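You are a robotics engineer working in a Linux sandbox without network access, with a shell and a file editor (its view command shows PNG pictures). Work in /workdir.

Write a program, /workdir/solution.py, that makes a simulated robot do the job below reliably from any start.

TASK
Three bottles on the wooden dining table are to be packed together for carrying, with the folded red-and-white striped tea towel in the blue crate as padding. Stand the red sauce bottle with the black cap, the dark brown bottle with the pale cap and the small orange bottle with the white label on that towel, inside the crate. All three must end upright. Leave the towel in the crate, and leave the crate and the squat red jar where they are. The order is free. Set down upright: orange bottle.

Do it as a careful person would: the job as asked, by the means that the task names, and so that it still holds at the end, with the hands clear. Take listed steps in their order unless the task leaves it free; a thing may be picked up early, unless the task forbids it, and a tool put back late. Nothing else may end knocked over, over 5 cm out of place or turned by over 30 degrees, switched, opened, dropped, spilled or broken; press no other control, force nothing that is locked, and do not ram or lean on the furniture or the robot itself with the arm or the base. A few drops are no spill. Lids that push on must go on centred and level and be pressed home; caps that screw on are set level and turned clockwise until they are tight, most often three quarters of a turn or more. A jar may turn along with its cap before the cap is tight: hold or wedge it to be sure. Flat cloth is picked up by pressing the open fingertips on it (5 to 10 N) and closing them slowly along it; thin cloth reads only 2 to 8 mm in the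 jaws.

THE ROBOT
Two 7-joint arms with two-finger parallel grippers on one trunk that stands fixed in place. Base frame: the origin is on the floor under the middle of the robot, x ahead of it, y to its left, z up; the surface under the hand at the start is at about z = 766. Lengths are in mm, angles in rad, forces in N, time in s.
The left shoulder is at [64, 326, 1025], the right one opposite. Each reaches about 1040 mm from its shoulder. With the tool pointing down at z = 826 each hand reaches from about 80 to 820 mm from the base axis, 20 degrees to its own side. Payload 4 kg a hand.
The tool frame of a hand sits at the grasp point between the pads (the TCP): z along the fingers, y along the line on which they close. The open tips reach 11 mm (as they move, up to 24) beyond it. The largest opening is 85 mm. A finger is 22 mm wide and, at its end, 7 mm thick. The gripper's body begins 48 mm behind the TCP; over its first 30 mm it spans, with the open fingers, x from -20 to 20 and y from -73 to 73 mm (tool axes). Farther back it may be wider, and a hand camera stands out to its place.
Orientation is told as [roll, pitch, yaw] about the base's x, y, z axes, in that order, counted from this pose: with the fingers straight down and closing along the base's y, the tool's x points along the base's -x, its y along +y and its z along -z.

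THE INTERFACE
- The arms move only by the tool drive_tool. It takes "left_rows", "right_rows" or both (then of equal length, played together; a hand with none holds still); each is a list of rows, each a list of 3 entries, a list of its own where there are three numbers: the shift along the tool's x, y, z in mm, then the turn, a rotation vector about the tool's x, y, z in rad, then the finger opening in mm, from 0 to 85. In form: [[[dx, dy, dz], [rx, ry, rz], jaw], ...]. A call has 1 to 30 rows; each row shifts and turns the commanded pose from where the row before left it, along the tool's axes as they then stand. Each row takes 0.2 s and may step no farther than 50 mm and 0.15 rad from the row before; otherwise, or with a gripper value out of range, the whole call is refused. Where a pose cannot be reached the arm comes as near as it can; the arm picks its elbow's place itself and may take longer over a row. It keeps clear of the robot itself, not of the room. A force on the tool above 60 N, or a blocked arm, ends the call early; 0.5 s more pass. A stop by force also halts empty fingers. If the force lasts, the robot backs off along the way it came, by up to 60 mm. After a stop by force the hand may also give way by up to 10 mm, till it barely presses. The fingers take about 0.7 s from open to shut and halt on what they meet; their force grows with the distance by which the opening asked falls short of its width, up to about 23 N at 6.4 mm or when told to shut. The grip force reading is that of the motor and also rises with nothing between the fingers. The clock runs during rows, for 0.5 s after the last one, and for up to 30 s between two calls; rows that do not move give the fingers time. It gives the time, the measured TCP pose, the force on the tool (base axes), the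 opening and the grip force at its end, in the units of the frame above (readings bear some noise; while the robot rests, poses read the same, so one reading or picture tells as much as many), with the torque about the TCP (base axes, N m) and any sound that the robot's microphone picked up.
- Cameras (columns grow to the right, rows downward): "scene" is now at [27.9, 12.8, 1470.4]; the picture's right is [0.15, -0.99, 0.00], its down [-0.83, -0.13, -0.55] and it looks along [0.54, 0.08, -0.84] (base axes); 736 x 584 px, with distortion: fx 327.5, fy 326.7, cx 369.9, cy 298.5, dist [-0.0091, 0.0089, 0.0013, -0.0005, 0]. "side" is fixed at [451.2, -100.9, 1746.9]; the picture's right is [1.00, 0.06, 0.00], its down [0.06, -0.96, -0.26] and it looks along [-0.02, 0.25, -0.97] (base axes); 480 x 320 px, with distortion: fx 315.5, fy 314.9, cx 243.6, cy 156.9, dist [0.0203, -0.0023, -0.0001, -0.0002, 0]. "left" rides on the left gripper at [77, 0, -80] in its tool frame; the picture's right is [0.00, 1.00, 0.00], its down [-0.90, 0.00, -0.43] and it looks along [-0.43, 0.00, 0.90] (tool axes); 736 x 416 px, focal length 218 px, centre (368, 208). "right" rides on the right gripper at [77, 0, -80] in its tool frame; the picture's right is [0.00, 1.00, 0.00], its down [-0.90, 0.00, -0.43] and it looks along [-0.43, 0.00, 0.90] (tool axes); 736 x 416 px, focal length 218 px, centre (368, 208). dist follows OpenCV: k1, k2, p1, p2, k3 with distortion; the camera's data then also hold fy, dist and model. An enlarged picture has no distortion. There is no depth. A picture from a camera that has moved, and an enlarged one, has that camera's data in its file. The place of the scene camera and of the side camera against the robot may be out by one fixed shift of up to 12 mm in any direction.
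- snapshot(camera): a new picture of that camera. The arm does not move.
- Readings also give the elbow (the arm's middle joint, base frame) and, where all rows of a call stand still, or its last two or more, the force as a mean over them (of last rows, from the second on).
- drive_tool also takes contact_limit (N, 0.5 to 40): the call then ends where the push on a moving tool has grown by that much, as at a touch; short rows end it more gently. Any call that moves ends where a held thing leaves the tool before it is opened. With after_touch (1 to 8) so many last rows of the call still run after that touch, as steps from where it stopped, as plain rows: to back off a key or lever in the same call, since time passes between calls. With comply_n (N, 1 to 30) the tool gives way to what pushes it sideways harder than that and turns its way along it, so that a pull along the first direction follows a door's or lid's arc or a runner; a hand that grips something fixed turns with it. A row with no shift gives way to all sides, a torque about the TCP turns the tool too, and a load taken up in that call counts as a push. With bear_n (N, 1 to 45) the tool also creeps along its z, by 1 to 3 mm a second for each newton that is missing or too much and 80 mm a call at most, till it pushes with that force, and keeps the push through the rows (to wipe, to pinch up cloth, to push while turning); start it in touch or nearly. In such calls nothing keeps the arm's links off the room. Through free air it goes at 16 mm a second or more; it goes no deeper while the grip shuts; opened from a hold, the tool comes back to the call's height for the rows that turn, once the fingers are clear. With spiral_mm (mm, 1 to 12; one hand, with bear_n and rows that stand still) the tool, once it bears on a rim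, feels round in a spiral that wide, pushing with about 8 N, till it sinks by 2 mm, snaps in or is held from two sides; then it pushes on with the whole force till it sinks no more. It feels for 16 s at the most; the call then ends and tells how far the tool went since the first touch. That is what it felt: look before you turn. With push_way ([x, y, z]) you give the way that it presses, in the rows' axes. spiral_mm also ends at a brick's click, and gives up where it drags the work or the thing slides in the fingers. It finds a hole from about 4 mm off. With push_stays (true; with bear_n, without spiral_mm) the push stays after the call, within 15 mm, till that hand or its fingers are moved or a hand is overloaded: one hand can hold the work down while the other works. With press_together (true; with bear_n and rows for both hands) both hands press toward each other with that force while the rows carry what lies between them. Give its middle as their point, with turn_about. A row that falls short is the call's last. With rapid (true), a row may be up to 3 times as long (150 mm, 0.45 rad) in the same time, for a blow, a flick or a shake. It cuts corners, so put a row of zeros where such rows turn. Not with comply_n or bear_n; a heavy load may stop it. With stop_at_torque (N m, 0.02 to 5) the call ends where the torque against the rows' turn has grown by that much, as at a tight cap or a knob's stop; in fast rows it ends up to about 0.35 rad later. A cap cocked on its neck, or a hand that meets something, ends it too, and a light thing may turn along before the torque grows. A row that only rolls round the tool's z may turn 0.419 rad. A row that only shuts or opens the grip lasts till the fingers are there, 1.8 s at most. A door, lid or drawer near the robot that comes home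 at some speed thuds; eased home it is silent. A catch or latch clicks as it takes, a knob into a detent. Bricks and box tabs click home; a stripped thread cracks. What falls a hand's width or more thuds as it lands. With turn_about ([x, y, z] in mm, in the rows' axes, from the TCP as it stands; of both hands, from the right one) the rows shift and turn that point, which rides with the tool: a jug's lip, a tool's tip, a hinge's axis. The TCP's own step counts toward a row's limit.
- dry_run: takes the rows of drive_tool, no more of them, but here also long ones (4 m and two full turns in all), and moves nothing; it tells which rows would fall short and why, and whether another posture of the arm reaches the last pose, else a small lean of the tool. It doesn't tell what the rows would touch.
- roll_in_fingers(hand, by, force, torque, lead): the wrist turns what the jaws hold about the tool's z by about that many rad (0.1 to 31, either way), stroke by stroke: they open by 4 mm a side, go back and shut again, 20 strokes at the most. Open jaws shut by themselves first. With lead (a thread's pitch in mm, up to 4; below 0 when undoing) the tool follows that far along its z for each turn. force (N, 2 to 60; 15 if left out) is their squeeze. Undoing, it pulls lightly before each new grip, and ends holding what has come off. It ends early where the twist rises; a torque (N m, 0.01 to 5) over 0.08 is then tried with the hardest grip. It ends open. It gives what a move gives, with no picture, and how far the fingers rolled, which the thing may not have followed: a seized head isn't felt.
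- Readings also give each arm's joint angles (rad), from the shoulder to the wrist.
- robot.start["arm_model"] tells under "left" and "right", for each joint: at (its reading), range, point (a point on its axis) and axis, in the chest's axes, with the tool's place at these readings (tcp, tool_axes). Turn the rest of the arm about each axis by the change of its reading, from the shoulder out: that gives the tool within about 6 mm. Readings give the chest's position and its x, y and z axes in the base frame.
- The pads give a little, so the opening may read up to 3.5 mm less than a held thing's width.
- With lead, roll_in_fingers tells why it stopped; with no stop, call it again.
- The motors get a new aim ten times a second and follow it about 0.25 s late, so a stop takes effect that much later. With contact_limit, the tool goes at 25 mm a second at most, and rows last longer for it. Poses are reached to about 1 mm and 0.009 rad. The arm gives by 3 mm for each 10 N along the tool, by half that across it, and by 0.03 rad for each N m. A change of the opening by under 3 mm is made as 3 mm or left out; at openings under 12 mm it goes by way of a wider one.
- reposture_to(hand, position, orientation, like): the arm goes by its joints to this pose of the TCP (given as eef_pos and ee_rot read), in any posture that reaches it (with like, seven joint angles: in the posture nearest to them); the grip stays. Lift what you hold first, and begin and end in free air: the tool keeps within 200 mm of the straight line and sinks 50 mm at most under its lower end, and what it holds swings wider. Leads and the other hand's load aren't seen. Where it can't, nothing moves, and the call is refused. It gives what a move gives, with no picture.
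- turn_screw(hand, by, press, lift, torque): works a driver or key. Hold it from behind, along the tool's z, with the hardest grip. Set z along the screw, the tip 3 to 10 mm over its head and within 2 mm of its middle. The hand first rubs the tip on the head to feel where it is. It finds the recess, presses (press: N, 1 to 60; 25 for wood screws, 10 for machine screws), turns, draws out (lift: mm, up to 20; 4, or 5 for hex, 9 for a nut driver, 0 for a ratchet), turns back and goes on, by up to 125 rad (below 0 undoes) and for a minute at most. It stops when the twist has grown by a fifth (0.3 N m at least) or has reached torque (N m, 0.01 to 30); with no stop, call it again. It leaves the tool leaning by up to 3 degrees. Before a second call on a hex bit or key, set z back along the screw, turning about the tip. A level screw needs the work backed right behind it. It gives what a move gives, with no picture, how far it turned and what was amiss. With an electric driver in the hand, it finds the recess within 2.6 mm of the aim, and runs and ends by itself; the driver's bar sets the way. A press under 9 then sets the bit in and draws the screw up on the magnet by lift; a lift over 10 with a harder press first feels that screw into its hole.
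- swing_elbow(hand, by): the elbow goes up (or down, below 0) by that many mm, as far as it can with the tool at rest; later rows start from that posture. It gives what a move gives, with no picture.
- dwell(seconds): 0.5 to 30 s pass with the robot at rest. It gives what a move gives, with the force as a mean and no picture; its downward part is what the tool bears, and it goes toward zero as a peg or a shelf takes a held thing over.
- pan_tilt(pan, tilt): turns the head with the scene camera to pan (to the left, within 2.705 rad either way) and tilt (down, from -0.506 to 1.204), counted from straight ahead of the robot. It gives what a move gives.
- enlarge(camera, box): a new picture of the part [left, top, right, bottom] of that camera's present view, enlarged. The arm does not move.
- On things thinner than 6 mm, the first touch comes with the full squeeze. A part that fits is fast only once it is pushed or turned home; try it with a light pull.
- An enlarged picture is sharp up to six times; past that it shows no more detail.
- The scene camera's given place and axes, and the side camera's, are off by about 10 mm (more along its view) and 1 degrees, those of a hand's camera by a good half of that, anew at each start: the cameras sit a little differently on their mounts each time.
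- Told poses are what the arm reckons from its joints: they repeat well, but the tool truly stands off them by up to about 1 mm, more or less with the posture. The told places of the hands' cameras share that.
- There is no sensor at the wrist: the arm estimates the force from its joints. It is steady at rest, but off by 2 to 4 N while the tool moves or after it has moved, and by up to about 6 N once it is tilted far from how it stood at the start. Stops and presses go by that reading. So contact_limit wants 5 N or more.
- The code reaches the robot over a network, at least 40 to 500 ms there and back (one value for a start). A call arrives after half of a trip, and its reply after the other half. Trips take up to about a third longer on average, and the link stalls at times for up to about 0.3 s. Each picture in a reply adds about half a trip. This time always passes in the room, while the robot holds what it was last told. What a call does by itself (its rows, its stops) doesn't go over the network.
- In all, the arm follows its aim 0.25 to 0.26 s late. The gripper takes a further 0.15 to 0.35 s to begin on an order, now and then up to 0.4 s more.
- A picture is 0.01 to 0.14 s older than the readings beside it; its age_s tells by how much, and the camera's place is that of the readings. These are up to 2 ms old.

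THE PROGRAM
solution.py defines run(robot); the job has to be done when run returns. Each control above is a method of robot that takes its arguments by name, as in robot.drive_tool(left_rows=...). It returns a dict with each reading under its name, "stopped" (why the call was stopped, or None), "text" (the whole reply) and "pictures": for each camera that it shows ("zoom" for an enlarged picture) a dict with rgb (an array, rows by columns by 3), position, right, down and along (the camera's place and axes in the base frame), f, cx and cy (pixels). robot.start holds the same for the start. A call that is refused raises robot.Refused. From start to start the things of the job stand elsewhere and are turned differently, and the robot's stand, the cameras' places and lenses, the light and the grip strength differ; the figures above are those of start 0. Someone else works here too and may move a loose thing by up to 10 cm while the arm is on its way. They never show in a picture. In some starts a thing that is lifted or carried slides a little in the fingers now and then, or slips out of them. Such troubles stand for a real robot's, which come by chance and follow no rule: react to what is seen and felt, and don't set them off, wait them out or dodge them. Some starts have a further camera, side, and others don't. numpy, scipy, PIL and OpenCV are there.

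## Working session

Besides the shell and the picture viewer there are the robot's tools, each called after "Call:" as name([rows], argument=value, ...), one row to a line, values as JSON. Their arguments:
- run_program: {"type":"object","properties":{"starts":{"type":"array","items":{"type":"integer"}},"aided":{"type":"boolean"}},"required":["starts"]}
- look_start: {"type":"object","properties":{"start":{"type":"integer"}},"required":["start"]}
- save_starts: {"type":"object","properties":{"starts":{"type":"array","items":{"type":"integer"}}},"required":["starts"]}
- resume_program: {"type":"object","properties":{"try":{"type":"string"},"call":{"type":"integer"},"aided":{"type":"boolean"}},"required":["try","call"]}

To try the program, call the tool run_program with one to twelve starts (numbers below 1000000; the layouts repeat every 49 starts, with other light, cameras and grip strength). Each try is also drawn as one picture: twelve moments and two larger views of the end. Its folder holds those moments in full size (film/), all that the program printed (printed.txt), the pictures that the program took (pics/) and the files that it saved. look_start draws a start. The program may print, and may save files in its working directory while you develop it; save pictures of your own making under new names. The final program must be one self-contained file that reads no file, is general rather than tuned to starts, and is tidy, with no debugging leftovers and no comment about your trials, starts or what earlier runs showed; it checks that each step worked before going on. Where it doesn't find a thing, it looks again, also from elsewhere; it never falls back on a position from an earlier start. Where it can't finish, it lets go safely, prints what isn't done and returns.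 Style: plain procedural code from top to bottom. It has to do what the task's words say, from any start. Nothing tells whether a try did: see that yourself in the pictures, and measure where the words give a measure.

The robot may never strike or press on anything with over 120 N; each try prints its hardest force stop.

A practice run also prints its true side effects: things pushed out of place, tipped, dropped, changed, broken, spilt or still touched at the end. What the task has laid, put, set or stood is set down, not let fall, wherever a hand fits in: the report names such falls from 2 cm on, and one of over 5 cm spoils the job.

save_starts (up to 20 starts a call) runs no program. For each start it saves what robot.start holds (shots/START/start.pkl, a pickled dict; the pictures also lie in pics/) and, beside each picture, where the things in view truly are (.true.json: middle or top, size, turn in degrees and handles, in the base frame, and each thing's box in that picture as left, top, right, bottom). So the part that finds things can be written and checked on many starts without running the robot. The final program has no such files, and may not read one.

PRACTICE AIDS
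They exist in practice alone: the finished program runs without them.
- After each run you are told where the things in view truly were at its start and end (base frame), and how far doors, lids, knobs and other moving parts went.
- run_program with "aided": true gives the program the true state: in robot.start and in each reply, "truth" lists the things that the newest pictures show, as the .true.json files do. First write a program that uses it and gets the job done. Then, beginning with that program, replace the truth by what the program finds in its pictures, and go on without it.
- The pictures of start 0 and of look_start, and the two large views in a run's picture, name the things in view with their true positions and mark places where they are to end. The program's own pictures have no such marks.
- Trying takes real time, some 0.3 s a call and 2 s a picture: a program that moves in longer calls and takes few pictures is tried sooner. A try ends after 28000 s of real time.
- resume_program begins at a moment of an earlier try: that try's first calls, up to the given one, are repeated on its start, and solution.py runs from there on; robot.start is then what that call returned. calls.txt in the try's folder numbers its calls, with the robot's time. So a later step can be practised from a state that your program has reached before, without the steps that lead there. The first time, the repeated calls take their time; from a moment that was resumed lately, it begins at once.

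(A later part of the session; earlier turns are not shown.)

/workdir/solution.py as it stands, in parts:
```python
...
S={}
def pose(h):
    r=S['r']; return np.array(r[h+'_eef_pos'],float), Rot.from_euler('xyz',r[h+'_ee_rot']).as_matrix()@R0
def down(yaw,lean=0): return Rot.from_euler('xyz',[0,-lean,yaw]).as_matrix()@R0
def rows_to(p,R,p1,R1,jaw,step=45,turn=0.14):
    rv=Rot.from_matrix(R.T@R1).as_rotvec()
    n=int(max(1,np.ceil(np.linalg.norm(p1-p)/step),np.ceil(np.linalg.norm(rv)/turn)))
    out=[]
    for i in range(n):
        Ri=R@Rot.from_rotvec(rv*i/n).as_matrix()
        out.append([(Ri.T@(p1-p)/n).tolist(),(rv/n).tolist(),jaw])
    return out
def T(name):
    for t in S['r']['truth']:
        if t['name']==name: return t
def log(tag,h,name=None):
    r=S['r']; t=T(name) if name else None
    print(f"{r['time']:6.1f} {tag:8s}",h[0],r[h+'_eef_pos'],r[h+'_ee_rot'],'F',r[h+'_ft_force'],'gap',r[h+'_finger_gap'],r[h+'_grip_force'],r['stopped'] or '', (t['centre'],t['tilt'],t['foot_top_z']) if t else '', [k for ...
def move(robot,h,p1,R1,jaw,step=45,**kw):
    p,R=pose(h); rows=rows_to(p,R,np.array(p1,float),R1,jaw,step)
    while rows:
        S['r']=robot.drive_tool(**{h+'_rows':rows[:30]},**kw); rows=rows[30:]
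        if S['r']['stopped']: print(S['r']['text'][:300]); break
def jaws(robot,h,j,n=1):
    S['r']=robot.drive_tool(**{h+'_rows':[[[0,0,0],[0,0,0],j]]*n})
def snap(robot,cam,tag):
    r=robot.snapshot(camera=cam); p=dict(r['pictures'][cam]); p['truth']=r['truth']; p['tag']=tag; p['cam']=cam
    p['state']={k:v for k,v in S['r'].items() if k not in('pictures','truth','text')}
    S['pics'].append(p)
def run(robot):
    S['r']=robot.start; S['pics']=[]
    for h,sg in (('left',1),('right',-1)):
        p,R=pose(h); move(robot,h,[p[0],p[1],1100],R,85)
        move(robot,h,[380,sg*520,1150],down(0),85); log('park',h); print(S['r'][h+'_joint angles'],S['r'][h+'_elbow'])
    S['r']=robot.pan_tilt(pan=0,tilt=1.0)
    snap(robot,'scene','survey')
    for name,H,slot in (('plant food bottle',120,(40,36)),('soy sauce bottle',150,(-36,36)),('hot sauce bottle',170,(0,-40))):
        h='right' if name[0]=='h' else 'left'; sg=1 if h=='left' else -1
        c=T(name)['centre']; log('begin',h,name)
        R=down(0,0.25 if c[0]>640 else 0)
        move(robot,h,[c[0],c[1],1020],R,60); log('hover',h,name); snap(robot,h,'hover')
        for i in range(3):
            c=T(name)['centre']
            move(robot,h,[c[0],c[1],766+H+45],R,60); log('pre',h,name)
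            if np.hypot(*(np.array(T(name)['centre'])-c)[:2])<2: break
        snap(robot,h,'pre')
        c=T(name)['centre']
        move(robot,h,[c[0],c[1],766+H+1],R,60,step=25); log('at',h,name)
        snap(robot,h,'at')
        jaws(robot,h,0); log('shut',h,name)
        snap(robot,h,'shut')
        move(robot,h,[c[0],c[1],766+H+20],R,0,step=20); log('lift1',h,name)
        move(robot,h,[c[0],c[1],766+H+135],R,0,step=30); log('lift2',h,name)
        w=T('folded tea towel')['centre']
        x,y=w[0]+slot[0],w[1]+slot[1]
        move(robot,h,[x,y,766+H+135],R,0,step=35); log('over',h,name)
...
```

Call:
run_program(starts=[0,1,2,3], aided=true)

```text
start 0: the program ran to its end; ended at 84 s after 63 calls; force stops 0; side effects: none; picture: runs/004_start0/film.png
truly, at the start (base frame, mm): hot sauce bottle middle [588.0, -167.0, 851.0], turned 73.0 degrees; folded tea towel middle [470.0, 30.0, 778.0], turned 90.0 degrees; soy sauce bottle middle [244.0, 242.0, 841.0], turned -138.0 degrees; plant food bottle middle [650.0, 173.0, 826.0], turned 56.0 degrees; recycling crate middle [470.0, 30.0, 816.0], turned 90.0 degrees; jar middle [650.0, 330.0, 826.0], turned 90.0 degrees
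truly, at the end (base frame, mm): hot sauce bottle middle [471.0, -8.0, 872.0], turned 73.0 degrees; folded tea towel middle [470.0, 30.0, 778.0], turned 90.0 degrees; soy sauce bottle middle [433.0, 65.0, 862.0], turned -138.0 degrees; plant food bottle middle [512.0, 67.0, 847.0], turned 55.0 degrees
, 1150.0] [0.002, 0.0, 0.007] F [0.4, -0.9, -1.7] gap 85.2 0.0  ([433.0, 65.0, 862.0], 0, [787.0, 937.0]) []
  58.1 begin    r [379.9, -518.9, 1148.9] [0.0, 0.0, 0.0] F [0.6, 0.8, 1.5] gap 85.2 0.2  ([588.0, -167.0, 851.0], 0, [766.0, 936.0]) []
  61.5 hover    r [587.7, -169.3, 1020.6] [0.0, 0.0, 0.0] F [0.0, 0.8, 2.3] gap 60.5 0.1  ([588.0, -167.0, 851.0], 0, [766.0, 936.0]) []
  63.2 pre      r [588.0, -165.4, 980.7] [0.0, 0.0, 0.0] F [-0.2, 0.6, 1.7] gap 60.5 0.1  ([588.0, -167.0, 851.0], 0, [766.0, 936.0]) []
  64.4 at       r [587.8, -167.2, 936.1] [0.0, 0.002, 0.0] F [-0.2, 0.9, 0.8] gap 60.5 0.1  ([588.0, -167.0, 851.0], 0, [766.0, 936.0]) []
  66.5 shut     r [587.8, -167.3, 936.5] [0.0, 0.0, 0.0] F [-0.1, 1.1, 0.6] gap 27.2 22.9  ([588.0, -167.0, 851.0], 0, [766.0, 936.0]) []
  67.4 lift1    r [587.7, -166.8, 955.9] [0.0, 0.002, 0.0] F [-1.5, 1.0, -2.8] gap 27.2 22.8  ([588.0, -166.0, 870.0], 0, [785.0, 955.0]) []
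  68.8 lift2    r [588.6, -166.8, 1071.9] [0.002, 0.002, 0.0] F [1.0, -0.4, -2.2] gap 27.2 23.7  ([589.0, -166.0, 986.0], 0, [901.0, 1071.0]) []
  70.7 over     r [469.1, -11.0, 1069.6] [-0.002, 0.0, -0.001] F [0.7, 0.5, -1.8] gap 27.2 22.7  ([469.0, -11.0, 984.0], 0, [899.0, 1069.0]) []
  72.0 low      r [470.8, -9.2, 981.1] [0.0, 0.0, 0.0] F [-0.2, 1.2, -1.1] gap 27.2 22.8  ([471.0, -9.0, 895.0], 0, [810.0, 980.0]) []
time: 75.7
left_eef_pos: [376.9, 519.9, 1150.0]
left_ee_rot: [0.0, 0.0, 0.007]
left_ft_force: [-0.3, 0.9, -1.1]
left_moment: [-0.03, 0.08, -0.03]
left_finger_gap: 85.2
left_grip_force: 0.0
left_joint angles: [1.733, -0.815, 1.1, 1.407, 0.805, 2.025, 2.761]
left_elbow: [117.2, 627.0, 1318.1]
right_ee
  75.7 touch    r [470.9, -8.7, 957.1] [0.0, 0.0, 0.0] F [0.2, 0.5, 0.3] gap 27.2 22.5 stopped in row 16 (right hand): the force on the tool changed by as much as was asked; the commanded pose now lies on the row's line, as far along as the tool got ([471.0, -8.0, 872.0], 0, [787.0, 957.0]) []
  76.8 dwell    r [470.9, -8.7, 957.1] [0.0, 0.002, 0.0] F [0.1, 0.4, -0.3] gap 27.2 23.1  ([471.0, -8.0, 872.0], 0, [787.0, 957.0]) []
  78.2 open     r [470.8, -8.7, 957.2] [0.0, -0.007, 0.0] F [-0.1, 0.4, 2.1] gap 55.6 0.0  ([471.0, -8.0, 872.0], 0, [787.0, 957.0]) []
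  79.4 up       r [469.8, -10.9, 1030.0] [0.0, 0.0, 0.0] F [0.4, 0.4, 1.3] gap 55.6 0.1  ([471.0, -8.0, 872.0], 0, [787.0, 957.0]) []
  83.3 park     r [381.6, -519.0, 1149.8] [0.0, 0.0, 0.0] F [-0.4, 1.5, 2.1] gap 85.2 0.1  ([471.0, -8.0, 872.0], 0, [787.0, 957.0]) []

start 1: the program ran to its end; ended at 84 s after 63 calls; force stops 0; side effects: plant food was dropped, not set down; plant food bottle was let fall 9 cm into its place; picture: runs/004_start1/film.png
truly, at the start (base frame, mm): hot sauce bottle middle [523.0, -311.0, 851.0], turned -119.0 degrees; folded tea towel middle [470.0, 30.0, 778.0], turned 90.0 degrees; soy sauce bottle middle [547.0, 224.0, 841.0], turned 26.0 degrees; plant food bottle middle [416.0, 345.0, 826.0], turned -154.0 degrees; recycling crate middle [470.0, 30.0, 816.0], turned 90.0 degrees; jar middle [650.0, 330.0, 826.0], turned 90.0 degrees
truly, at the end (base frame, mm): hot sauce bottle middle [469.0, -9.0, 872.0], turned -117.0 degrees; folded tea towel middle [470.0, 30.0, 778.0], turned 90.0 degrees; soy sauce bottle middle [433.0, 66.0, 862.0], turned 26.0 degrees; plant food bottle middle [416.0, 337.0, 826.0], turned -152.0 degrees
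] F [0.1, -1.4, -0.4] gap 85.1 0.1  ([433.0, 66.0, 862.0], 0, [787.0, 937.0]) []
  58.8 begin    r [380.2, -518.9, 1150.3] [0.0, 0.0, 0.0] F [0.0, 0.2, 0.3] gap 85.1 0.0  ([523.0, -311.0, 851.0], 0, [766.0, 936.0]) []
  61.6 hover    r [522.9, -312.0, 1019.8] [0.0, 0.0, 0.0] F [0.1, 0.1, 0.0] gap 60.5 0.0  ([523.0, -311.0, 851.0], 0, [766.0, 936.0]) []
  62.7 pre      r [522.0, -310.9, 980.6] [-0.002, 0.002, 0.0] F [1.2, 0.2, 1.3] gap 60.5 0.0  ([523.0, -311.0, 851.0], 0, [766.0, 936.0]) []
  64.1 at       r [522.7, -311.7, 937.0] [-0.002, 0.002, 0.0] F [0.3, 0.2, 1.3] gap 60.0 0.1  ([523.0, -311.0, 851.0], 0, [766.0, 936.0]) []
  65.8 shut     r [522.9, -311.6, 937.5] [-0.002, 0.0, 0.0] F [0.1, 0.2, 0.8] gap 27.2 44.0  ([523.0, -311.0, 851.0], 0, [766.0, 936.0]) []
  66.9 lift1    r [523.7, -311.3, 955.6] [-0.002, 0.0, 0.0] F [-0.4, 0.8, -3.7] gap 27.2 43.8  ([524.0, -311.0, 869.0], 0, [784.0, 954.0]) []
  68.3 lift2    r [522.6, -311.2, 1072.5] [0.009, 0.002, 0.0] F [0.5, 0.5, -3.8] gap 27.2 43.9  ([523.0, -310.0, 986.0], 1, [900.0, 1071.0]) []
  70.8 over     r [470.9, -9.4, 1068.3] [0.0, -0.005, -0.002] F [0.3, 0.3, -3.2] gap 27.2 44.2  ([471.0, -9.0, 979.0], 0, [894.0, 1064.0]) []
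  72.3 low      r [469.5, -11.1, 981.1] [-0.007, 0.002, 0.0] F [0.2, -0.3, -3.0] gap 27.2 44.1  ([469.0, -11.0, 892.0], 0, [807.0, 977.0]) []
time: 75.6
left_eef_pos: [379.8, 518.5, 1150.8]
left_ee_rot: [0.007, 0.0, 0.005]
left_ft_force: [0.6, -1.7, -0.8]
left_moment: [0.27, 0.01, -0.06]
left_finger_gap: 85.1
left_grip_force: 0.1
left_joint angles: [-1.428, 0.602, -1.714, 1.351, 0.627, 1.834, 3.005]
left_elbow: [81.0, 561.9, 1374.9]
right
  75.6 touch    r [469.4, -9.3, 961.2] [0.002, 0.002, 0.0] F [0.2, 0.8, -2.0] gap 27.2 44.1 stopped in row 13 (right hand): the force on the tool changed by as much as was asked; the commanded pose now lies on the row's line, as far along as the tool got ([469.0, -9.0, 872.0], 0, [787.0, 957.0]) []
  76.7 dwell    r [469.4, -9.3, 961.2] [0.002, 0.002, 0.0] F [0.2, 0.8, -2.6] gap 27.2 43.9  ([469.0, -9.0, 872.0], 0, [787.0, 957.0]) []
  78.2 open     r [469.4, -9.3, 961.3] [0.002, 0.002, 0.0] F [0.4, 0.9, 0.4] gap 55.7 0.0  ([469.0, -9.0, 872.0], 0, [787.0, 957.0]) []
  79.2 up       r [469.9, -10.3, 1030.1] [0.003, 0.002, 0.002] F [0.2, 0.1, -0.1] gap 55.7 0.0  ([469.0, -9.0, 872.0], 0, [787.0, 957.0]) []
  83.3 park     r [380.3, -518.8, 1151.6] [0.0, 0.0, 0.002] F [1.8, 0.6, 0.2] gap 85.1 0.1  ([469.0, -9.0, 872.0], 0, [787.0, 957.0]) []

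start 2: the program ran to its end; ended at 83 s after 63 calls; force stops 0; side effects: none; picture: runs/004_start2/film.png
truly, at the start (base frame, mm): hot sauce bottle middle [444.0, -413.0, 851.0], turned -6.0 degrees; folded tea towel middle [470.0, 30.0, 778.0], turned 90.0 degrees; soy sauce bottle middle [547.0, 262.0, 841.0], turned -96.0 degrees; plant food bottle middle [544.0, 376.0, 826.0], turned 180.0 degrees; jar middle [650.0, 330.0, 826.0], turned 90.0 degrees; recycling crate middle [470.0, 30.0, 816.0], turned 90.0 degrees
truly, at the end (base frame, mm): hot sauce bottle middle [470.0, -10.0, 872.0], turned -6.0 degrees; folded tea towel middle [470.0, 30.0, 778.0], turned 90.0 degrees; soy sauce bottle middle [434.0, 66.0, 862.0], turned -99.0 degrees; plant food bottle middle [510.0, 67.0, 847.0], turned 173.0 degrees
] F [-2.4, 0.6, -1.1] gap 85.1 0.0  ([434.0, 66.0, 862.0], 0, [787.0, 937.0]) []
  56.3 begin    r [380.4, -518.4, 1150.7] [0.0, 0.0, 0.0] F [-1.7, 0.7, -0.4] gap 85.1 0.1  ([444.0, -413.0, 851.0], 0, [766.0, 936.0]) []
  58.5 hover    r [443.5, -415.0, 1019.9] [0.0, 0.0, 0.0] F [-0.5, 0.1, -1.3] gap 60.4 0.0  ([444.0, -413.0, 851.0], 0, [766.0, 936.0]) []
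  59.6 pre      r [444.4, -412.1, 981.1] [0.0, 0.0, 0.0] F [-0.3, 0.3, 0.1] gap 60.4 0.1  ([444.0, -413.0, 851.0], 0, [766.0, 936.0]) []
  60.8 at       r [443.5, -413.0, 936.6] [0.0, 0.002, 0.002] F [-0.8, -0.6, -0.9] gap 60.4 0.0  ([444.0, -413.0, 851.0], 0, [766.0, 936.0]) []
  63.0 shut     r [443.4, -413.4, 937.0] [0.0, 0.0, 0.0] F [-0.9, -0.4, -0.7] gap 27.4 26.0  ([444.0, -413.0, 851.0], 0, [766.0, 936.0]) []
  64.2 lift1    r [443.7, -413.1, 955.7] [0.0, 0.0, 0.0] F [-0.2, -0.3, -4.3] gap 27.4 26.1  ([444.0, -413.0, 870.0], 0, [785.0, 955.0]) []
  66.5 lift2    r [445.2, -413.3, 1070.2] [0.0, 0.0, 0.0] F [-1.5, -1.0, -4.7] gap 27.4 25.6  ([446.0, -413.0, 984.0], 0, [899.0, 1069.0]) []
  70.2 over     r [470.3, -10.0, 1072.6] [0.0, 0.0, 0.0] F [-0.5, 0.0, -3.4] gap 27.4 25.6  ([471.0, -10.0, 987.0], 0, [901.0, 1072.0]) []
  71.9 low      r [469.5, -9.9, 980.1] [0.0, 0.0, 0.0] F [-1.2, -0.2, -3.5] gap 27.4 26.4  ([470.0, -10.0, 894.0], 0, [809.0, 979.0]) []
time: 75.5
left_eef_pos: [382.2, 519.2, 1151.3]
left_ee_rot: [0.003, -0.003, 0.0]
left_ft_force: [-0.8, -0.7, -1.1]
left_moment: [-0.09, -0.31, 0.09]
left_finger_gap: 85.1
left_grip_force: 0.1
left_joint angles: [-1.415, 0.625, -1.738, 1.344, 0.648, 1.85, 2.988]
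left_elbow: [85.0, 570.0, 1370.0]
rig
  75.5 touch    r [469.3, -9.9, 957.6] [-0.002, 0.0, 0.0] F [-1.1, -0.7, -2.7] gap 27.4 26.4 stopped in row 14 (right hand): the force on the tool changed by as much as was asked; the commanded pose now lies on the row's line, as far along as the tool got ([470.0, -10.0, 872.0], 0, [787.0, 957.0]) []
  76.6 dwell    r [469.3, -9.9, 957.6] [-0.002, 0.0, 0.0] F [-1.0, -0.8, -3.3] gap 27.4 26.0  ([470.0, -10.0, 872.0], 0, [787.0, 957.0]) []
  78.0 open     r [469.3, -9.8, 957.7] [-0.002, 0.0, 0.0] F [-1.1, -0.5, -0.5] gap 55.5 0.1  ([470.0, -10.0, 872.0], 0, [787.0, 957.0]) []
  79.8 up       r [469.9, -10.5, 1029.0] [-0.002, 0.0, 0.0] F [-1.5, 0.3, -1.4] gap 55.5 0.0  ([470.0, -10.0, 872.0], 0, [787.0, 957.0]) []
  83.1 park     r [380.0, -520.8, 1147.7] [0.009, 0.0, 0.002] F [-0.6, 0.0, 0.0] gap 85.1 0.0  ([470.0, -10.0, 872.0], 0, [787.0, 957.0]) []

start 3: the program ran to its end; ended at 78 s after 63 calls; force stops 0; side effects: sauce tipped; picture: runs/004_start3/film.png
truly, at the start (base frame, mm): hot sauce bottle middle [352.0, -434.0, 851.0], turned -180.0 degrees; folded tea towel middle [470.0, 30.0, 778.0], turned 90.0 degrees; soy sauce bottle middle [522.0, 249.0, 841.0], turned -112.0 degrees; plant food bottle middle [525.0, 350.0, 826.0], turned 50.0 degrees; recycling crate middle [470.0, 30.0, 816.0], turned 90.0 degrees; jar middle [650.0, 330.0, 826.0], turned 90.0 degrees
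truly, at the end (base frame, mm): hot sauce bottle middle [471.0, -13.0, 872.0], turned -180.0 degrees; folded tea towel middle [470.0, 27.0, 778.0], turned 90.0 degrees; soy sauce bottle middle [529.0, 193.0, 836.0], turned -121.0 degrees; plant food bottle middle [511.0, 68.0, 847.0], turned 50.0 degrees
 gap 84.7 0.1  ([529.0, 193.0, 836.0], 42, [757.0, 916.0]) []
  55.1 begin    r [380.9, -518.5, 1150.0] [0.0, -0.002, 0.0] F [-1.8, 0.5, -1.8] gap 85.2 0.0  ([352.0, -434.0, 851.0], 0, [766.0, 936.0]) []
  57.2 hover    r [352.0, -435.1, 1020.1] [0.0, -0.002, 0.002] F [1.4, 1.2, -1.0] gap 60.5 0.1  ([352.0, -434.0, 851.0], 0, [766.0, 936.0]) []
  58.2 pre      r [350.9, -434.3, 980.8] [0.0, 0.004, 0.0] F [-2.2, 1.3, -1.4] gap 60.5 0.0  ([352.0, -434.0, 851.0], 0, [766.0, 936.0]) []
  59.3 at       r [352.6, -433.6, 937.2] [0.0, 0.004, 0.0] F [-0.1, 0.2, -1.6] gap 60.5 0.1  ([352.0, -434.0, 851.0], 0, [766.0, 936.0]) []
  60.5 shut     r [352.2, -433.9, 937.6] [0.0, 0.0, 0.0] F [-0.5, 0.3, -1.0] gap 27.1 33.5  ([352.0, -434.0, 851.0], 0, [766.0, 936.0]) []
  61.5 lift1    r [351.8, -434.5, 955.3] [0.0, 0.0, 0.0] F [-0.5, 1.1, -4.1] gap 27.1 33.2  ([352.0, -434.0, 869.0], 0, [784.0, 954.0]) []
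  62.9 lift2    r [352.5, -433.7, 1071.4] [0.0, 0.002, 0.0] F [-0.5, 0.2, -5.8] gap 27.1 33.3  ([352.0, -434.0, 985.0], 0, [900.0, 1070.0]) []
  66.2 over     r [469.3, -12.0, 1070.4] [0.002, 0.0, 0.0] F [-1.4, 0.6, -4.4] gap 27.1 32.6  ([469.0, -12.0, 984.0], 0, [899.0, 1069.0]) []
  67.4 low      r [470.0, -14.2, 981.6] [-0.002, -0.002, -0.002] F [-0.4, 1.3, -5.0] gap 27.1 32.8  ([470.0, -15.0, 895.0], 0, [810.0, 980.0]) []
time: 70.9
left_eef_pos: [381.5, 519.0, 1151.8]
left_ee_rot: [0.0, -0.002, 0.0]
left_ft_force: [-0.2, 0.9, -0.2]
left_moment: [-0.02, -0.15, 0.03]
left_finger_gap: 84.7
left_grip_force: 0.0
left_joint angles: [-1.414, 0.632, -1.747, 1.34, 0.651, 1.857, 2.983]
left_elbow: [85.0, 571.8, 1367.9]
right_
  70.9 touch    r [471.2, -12.8, 958.0] [-0.002, 0.0, 0.0] F [0.8, 2.2, -2.5] gap 27.1 32.4 stopped in row 15 (right hand): the force on the tool changed by as much as was asked; the commanded pose now lies on the row's line, as far along as the tool got ([471.0, -13.0, 872.0], 0, [786.0, 957.0]) []
  72.0 dwell    r [471.1, -12.7, 958.0] [-0.002, -0.002, 0.0] F [0.7, 2.3, -3.4] gap 27.1 33.6  ([471.0, -13.0, 872.0], 0, [786.0, 957.0]) []
  73.3 open     r [471.2, -12.7, 958.1] [-0.002, -0.002, 0.0] F [0.7, 2.5, -0.2] gap 55.7 0.1  ([471.0, -13.0, 872.0], 0, [787.0, 957.0]) []
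  74.3 up       r [469.5, -12.7, 1030.9] [0.002, 0.0, 0.0] F [0.2, 2.2, -1.5] gap 55.7 0.1  ([471.0, -13.0, 872.0], 0, [787.0, 957.0]) []
  78.1 park     r [380.1, -520.3, 1149.1] [0.002, 0.002, 0.0] F [-0.1, 0.5, -2.5] gap 85.2 0.2  ([471.0, -13.0, 872.0], 0, [787.0, 957.0]) []
```

```bash
cd /workdir; grep -E '^ +[0-9]+\.[0-9] ' runs/004_start1/printed.txt | head -28 | cut -c1-210; echo;  grep -E '^ +[0-9]+\.[0-9] ' runs/004_start3/printed.txt | sed -n 14,28p | cut -c1-330; grep -i -E 'thud|sound|heard' runs/004_*/printed.txt
```

```text
   4.1 park     l [380.1, 518.5, 1150.2] [0.001, 0.0, 0.0] F [-0.7, -2.5, -0.5] gap 85.1 0.0   []
   9.3 park     r [380.3, -518.8, 1150.3] [0.0, 0.002, 0.0] F [0.0, 0.0, 0.4] gap 85.1 0.1   []
  10.5 begin    l [380.1, 518.5, 1150.2] [0.001, 0.0, 0.0] F [-0.4, -3.3, -0.8] gap 85.1 0.0  ([416.0, 345.0, 826.0], 0, [766.0, 886.0]) []
  13.1 hover    l [416.2, 346.9, 1020.1] [0.0, -0.002, -0.002] F [-1.2, -0.6, 1.1] gap 60.5 0.0  ([416.0, 345.0, 826.0], 0, [766.0, 886.0]) []
  14.4 pre      l [415.7, 344.1, 930.0] [0.002, 0.002, -0.003] F [-0.8, -1.0, -0.1] gap 60.5 0.1  ([416.0, 345.0, 826.0], 0, [766.0, 886.0]) []
  15.7 at       l [416.0, 344.7, 887.4] [0.002, 0.0, 0.007] F [0.3, -1.3, 2.3] gap 60.5 0.1  ([416.0, 345.0, 826.0], 0, [766.0, 886.0]) []
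  17.7 shut     l [415.8, 345.2, 887.9] [-0.005, 0.0, 0.007] F [-0.4, -1.0, -0.4] gap 21.1 43.8  ([416.0, 345.0, 826.0], 0, [766.0, 886.0]) []
  18.8 lift1    l [415.7, 345.1, 907.2] [0.003, -0.002, -0.002] F [-1.7, -0.3, 0.5] gap 21.1 5.6  ([416.0, 345.0, 826.0], 0, [766.0, 886.0]) []
  20.3 lift2    l [416.6, 344.8, 1020.4] [0.002, 0.002, -0.002] F [-1.5, 0.0, -2.4] gap 0.0 35.5 stopped in row 4 (left hand): the held thing left the tool; the commanded pose is now the measured one ([416.0, 3
  22.7 over     l [509.3, 64.8, 1020.7] [0.005, 0.005, 0.0] F [0.2, -0.8, -0.6] gap 0.0 35.7  ([416.0, 337.0, 826.0], 0, [766.0, 886.0]) []
  24.9 low      l [511.3, 65.8, 931.5] [-0.005, -0.005, -0.002] F [0.2, -0.6, -2.0] gap 0.0 35.5  ([416.0, 337.0, 826.0], 0, [766.0, 886.0]) []
  29.8 touch    l [508.8, 65.2, 891.6] [-0.005, -0.005, -0.002] F [0.5, -1.5, 1.4] gap 0.0 35.7  ([416.0, 337.0, 826.0], 0, [766.0, 886.0]) []
  30.9 dwell    l [508.9, 65.1, 891.9] [-0.005, -0.005, -0.002] F [0.4, -1.6, 1.4] gap 0.0 35.3  ([416.0, 337.0, 826.0], 0, [766.0, 886.0]) []
  32.4 open     l [509.0, 65.1, 891.5] [-0.005, 0.002, 0.005] F [0.2, -1.1, 1.7] gap 55.7 0.0  ([416.0, 337.0, 826.0], 0, [766.0, 886.0]) []
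  34.5 up       l [509.2, 66.1, 1028.9] [0.002, -0.002, -0.002] F [0.4, -1.8, -0.6] gap 55.7 0.2  ([416.0, 337.0, 826.0], 0, [766.0, 886.0]) []
  34.5 begin    l [509.2, 66.1, 1028.9] [0.002, -0.002, -0.002] F [0.4, -1.8, -0.6] gap 55.7 0.2  ([547.0, 224.0, 841.0], 0, [766.0, 916.0]) []
  36.2 hover    l [546.4, 225.0, 1020.8] [-0.002, -0.002, -0.004] F [-0.9, 0.2, -0.7] gap 60.5 0.1  ([547.0, 224.0, 841.0], 0, [766.0, 916.0]) []
  38.2 pre      l [547.4, 222.5, 961.8] [0.002, 0.002, 0.007] F [-0.8, -1.2, -0.7] gap 60.5 0.1  ([547.0, 224.0, 841.0], 0, [766.0, 916.0]) []
  39.5 at       l [547.2, 224.3, 916.1] [0.002, 0.0, -0.003] F [-1.0, -1.3, -0.1] gap 60.5 0.0  ([547.0, 224.0, 841.0], 0, [766.0, 916.0]) []
  41.7 shut     l [547.2, 224.3, 916.5] [0.002, 0.0, -0.003] F [-1.2, -1.5, 0.4] gap 27.2 43.6  ([547.0, 225.0, 841.0], 0, [766.0, 916.0]) []
  42.8 lift1    l [546.3, 224.8, 935.8] [0.002, 0.001, -0.003] F [-0.2, -1.1, -3.7] gap 27.2 43.6  ([546.0, 225.0, 861.0], 0, [785.0, 936.0]) []
  44.2 lift2    l [547.5, 223.8, 1051.3] [0.0, 0.0, 0.005] F [-1.3, 0.5, -3.6] gap 27.2 44.0  ([547.0, 224.0, 976.0], 1, [901.0, 1051.0]) []
  46.0 over     l [433.1, 66.3, 1051.8] [-0.005, -0.003, 0.0] F [-1.0, 0.1, -4.4] gap 27.2 43.5  ([433.0, 66.0, 976.0], 1, [901.0, 1052.0]) []
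  47.7 low      l [435.3, 66.3, 960.1] [0.004, -0.002, 0.0] F [-1.9, -1.4, -3.0] gap 27.2 43.7  ([435.0, 67.0, 885.0], 0, [809.0, 960.0]) []
  51.4 touch    l [432.9, 65.6, 937.0] [0.005, 0.0, -0.002] F [0.4, -0.6, -3.7] gap 27.2 43.4 stopped in row 15 (left hand): the force on the tool changed by as much as was asked; the commanded pose now lies on
  52.5 dwell    l [433.0, 66.3, 937.2] [-0.003, 0.002, -0.002] F [0.1, -2.1, -4.0] gap 27.2 43.7  ([433.0, 67.0, 862.0], 1, [786.0, 937.0]) []
  53.8 open     l [433.0, 66.3, 937.3] [-0.003, 0.0, -0.002] F [0.1, -2.1, -1.6] gap 55.2 0.1  ([433.0, 66.0, 862.0], 0, [787.0, 937.0]) []
  55.0 up       l [434.5, 65.6, 1030.7] [-0.001, 0.003, -0.002] F [0.3, 0.1, 0.1] gap 55.2 0.1  ([433.0, 66.0, 862.0], 0, [787.0, 937.0]) []

  30.9 open     l [510.1, 66.9, 907.0] [0.0, 0.005, 0.0] F [-2.0, 0.2, 0.8] gap 55.2 0.1  ([511.0, 68.0, 847.0], 0, [787.0, 907.0]) []
  32.1 up       l [509.0, 64.8, 1030.3] [-0.002, 0.0, 0.0] F [0.7, -0.7, 0.1] gap 55.2 0.1  ([511.0, 68.0, 847.0], 0, [787.0, 907.0]) []
  32.1 begin    l [509.0, 64.8, 1030.3] [-0.002, 0.0, 0.0] F [0.7, -0.7, 0.1] gap 55.2 0.1  ([529.0, 193.0, 836.0], 42, [757.0, 916.0]) []
  33.4 hover    l [528.7, 193.7, 1020.4] [-0.003, -0.001, -0.002] F [0.4, 0.6, 0.0] gap 60.5 0.2  ([529.0, 193.0, 836.0], 42, [757.0, 916.0]) []
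  35.1 pre      l [530.1, 192.3, 960.7] [0.003, -0.002, 0.0] F [-1.2, 0.3, 1.2] gap 60.5 0.1  ([529.0, 193.0, 836.0], 42, [757.0, 916.0]) []
  36.2 at       l [528.9, 192.7, 917.1] [0.003, -0.002, 0.0] F [-0.5, 0.7, 1.2] gap 60.5 0.1  ([529.0, 193.0, 836.0], 42, [757.0, 916.0]) []
  38.0 shut     l [528.5, 192.7, 917.1] [0.003, -0.002, 0.0] F [-0.3, 0.4, 1.8] gap 0.0 26.7  ([529.0, 193.0, 836.0], 42, [757.0, 916.0]) []
  38.9 lift1    l [529.8, 193.1, 936.0] [0.003, -0.002, 0.0] F [-0.6, 1.1, 0.3] gap 0.0 26.4  ([529.0, 193.0, 836.0], 42, [757.0, 916.0]) []
  40.4 lift2    l [528.5, 193.9, 1051.4] [-0.008, 0.004, 0.0] F [0.5, 0.3, -1.3] gap 0.0 26.9  ([529.0, 193.0, 836.0], 42, [757.0, 916.0]) []
  42.0 over     l [434.4, 61.9, 1049.9] [0.009, -0.002, 0.002] F [0.8, 1.4, 0.6] gap 0.0 26.9  ([529.0, 193.0, 836.0], 42, [757.0, 916.0]) []
  43.2 low      l [434.2, 63.8, 960.1] [0.0, 0.004, 0.001] F [-0.3, 0.5, 2.0] gap 0.0 26.3  ([529.0, 193.0, 836.0], 42, [757.0, 916.0]) []
  47.8 touch    l [433.9, 63.3, 920.9] [-0.002, 0.002, 0.001] F [0.5, 0.2, 2.0] gap 0.0 26.5  ([529.0, 193.0, 836.0], 42, [757.0, 916.0]) []
  48.8 dwell    l [434.1, 63.2, 921.3] [-0.002, 0.002, 0.001] F [0.5, 0.2, 1.9] gap 0.0 26.8  ([529.0, 193.0, 836.0], 42, [757.0, 916.0]) []
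  50.4 open     l [434.0, 63.2, 921.3] [-0.002, 0.002, 0.001] F [0.5, 0.1, 1.9] gap 54.7 0.1  ([529.0, 193.0, 836.0], 42, [757.0, 916.0]) []
  51.5 up       l [434.0, 63.2, 1029.7] [-0.005, -0.002, 0.002] F [-0.9, 1.4, 0.7] gap 54.7 0.0  ([529.0, 193.0, 836.0], 42, [757.0, 916.0]) []
runs/004_start1/printed.txt:  20.3 lift2    l [416.6, 344.8, 1020.4] [0.002, 0.002, -0.002] F [-1.5, 0.0, -2.4] gap 0.0 35.5 stopped in row 4 (left hand): the held thing left the tool; the commanded pose is now the measured one ([416.0, 335.0, 826.0], 2, [766.0, 887.0]) ['heard']
```

View /workdir/runs/004_start3/film.png

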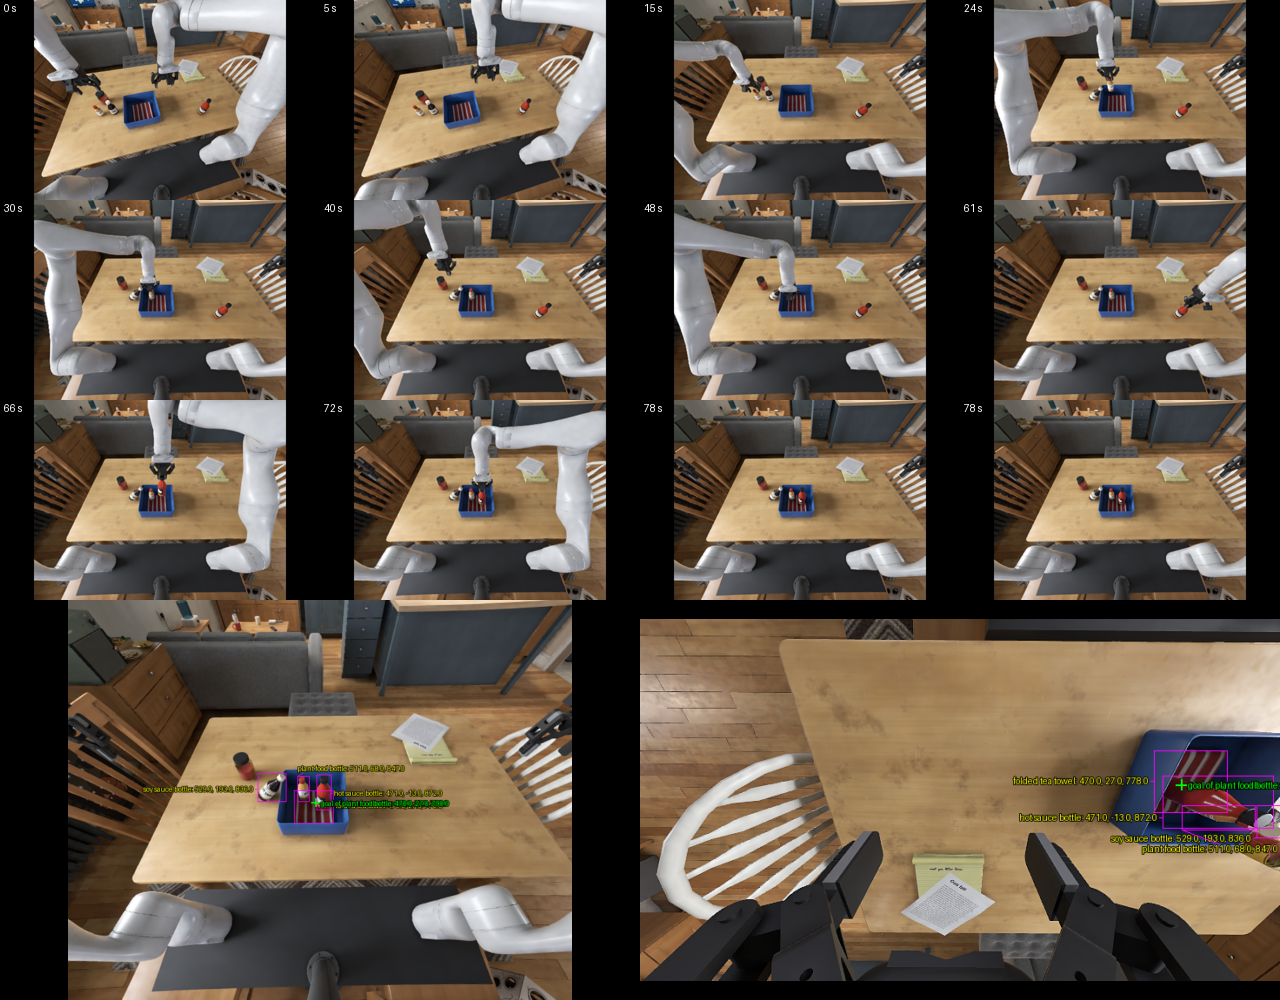

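```bash
cd /workdir; python3 - <<'E'
s=open('solution.py').read()
s=s[:s.index('def log(')]+'''def log(tag,h,name=None):
    r=S['r']; t=T(name)
    z=r[h+'_eef_pos'][2]
    S['log'].append(f"{r['time']:6.1f} {name[:3]} {tag:6s} z {z:7.1f} Fz {r[h+'_ft_force'][2]:5.1f} gap {r[h+'_finger_gap']:5.1f} gf {r[h+'_grip_force']:5.1f} obj {t['centre']} tilt {t['tilt']} slide {z-t['foot_top_z'][1]:5.1f} "+(r['stopped'] or '')[:70]+' '+str(r.get('heard','')))
def move(robot,h,p1,R1,jaw,step=45,**kw):
    p,R=pose(h); rows=rows_to(p,R,np.array(p1,float),R1,jaw,step)
    while rows:
        S['r']=robot.drive_tool(**{h+'_rows':rows[:30]},**kw); rows=rows[30:]
        if S['r']['stopped']: break
def jaws(robot,h,j,n=1):
    S['r']=robot.drive_tool(**{h+'_rows':[[[0,0,0],[0,0,0],j]]*n})
def run(robot):
    S['r']=robot.start; S['log']=[]
    for h,sg in (('left',1),('right',-1)):
        p,R=pose(h); move(robot,h,[p[0],p[1],1100],R,85)
        move(robot,h,[380,sg*450,1150],down(0),85)
    for name,H,slot in (('plant food bottle',120,(40,36)),('soy sauce bottle',150,(-36,36)),('hot sauce bottle',170,(0,-40))):
      h='right' if name[0]=='h' else 'left'; sg=1 if h=='left' else -1
      for attempt in range(2):
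        c=T(name)['centre']; log('begin',h,name)
        if T(name)['tilt']>10: break
        R=down(0,0.3 if c[0]>620 else 0)
        move(robot,h,[c[0],c[1],1020],R,60); log('hover',h,name)
        for i in range(3):
            c=T(name)['centre']
            move(robot,h,[c[0],c[1],766+H+45],R,60); log('pre',h,name)
            if np.hypot(*(np.array(T(name)['centre'])-c)[:2])<2: break
        c=T(name)['centre']
        move(robot,h,[c[0],c[1],766+H-2],R,60,step=25); log('at',h,name)
        jaws(robot,h,0); log('shut',h,name)
        w=T('folded tea towel')['centre']
        x,y=w[0]+slot[0],w[1]+slot[1]
        lost=False
        for tag,P in (('l1',[c[0],c[1],766+H+55]),('l2',[c[0],c[1],766+H+115]),('l3',[c[0],c[1],766+H+175]),('c1',[(c[0]+x)/2,(c[1]+y)/2,766+H+175]),('c2',[x,y,766+H+175]),('d1',[x,y,766+H+110]),('d2',[x,y,766+H+50])):
            move(robot,h,P,R,0,step=30); log(tag,h,name)
            if S['r'][h+'_finger_gap']<10: lost=True; break
        if lost:
            S['r']=robot.dwell(seconds=1.5); log('lost',h,name)
            p,_=pose(h); move(robot,h,[p[0],p[1],1060],R,60)
            continue
        move(robot,h,[x,y,766+H+5],R,0,step=5,contact_limit=5); log('touch',h,name)
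        jaws(robot,h,55); log('open',h,name)
        move(robot,h,[x,y,1030],R,55); log('up',h,name)
        break
      if name[0]=='s': move(robot,h,[380,sg*450,1150],down(0),85)
    open('log.txt','w').write('\\n'.join(S['log'])+'\\n')
'''
open('solution.py','w').write(s)
E
```

```text
(no output)
```

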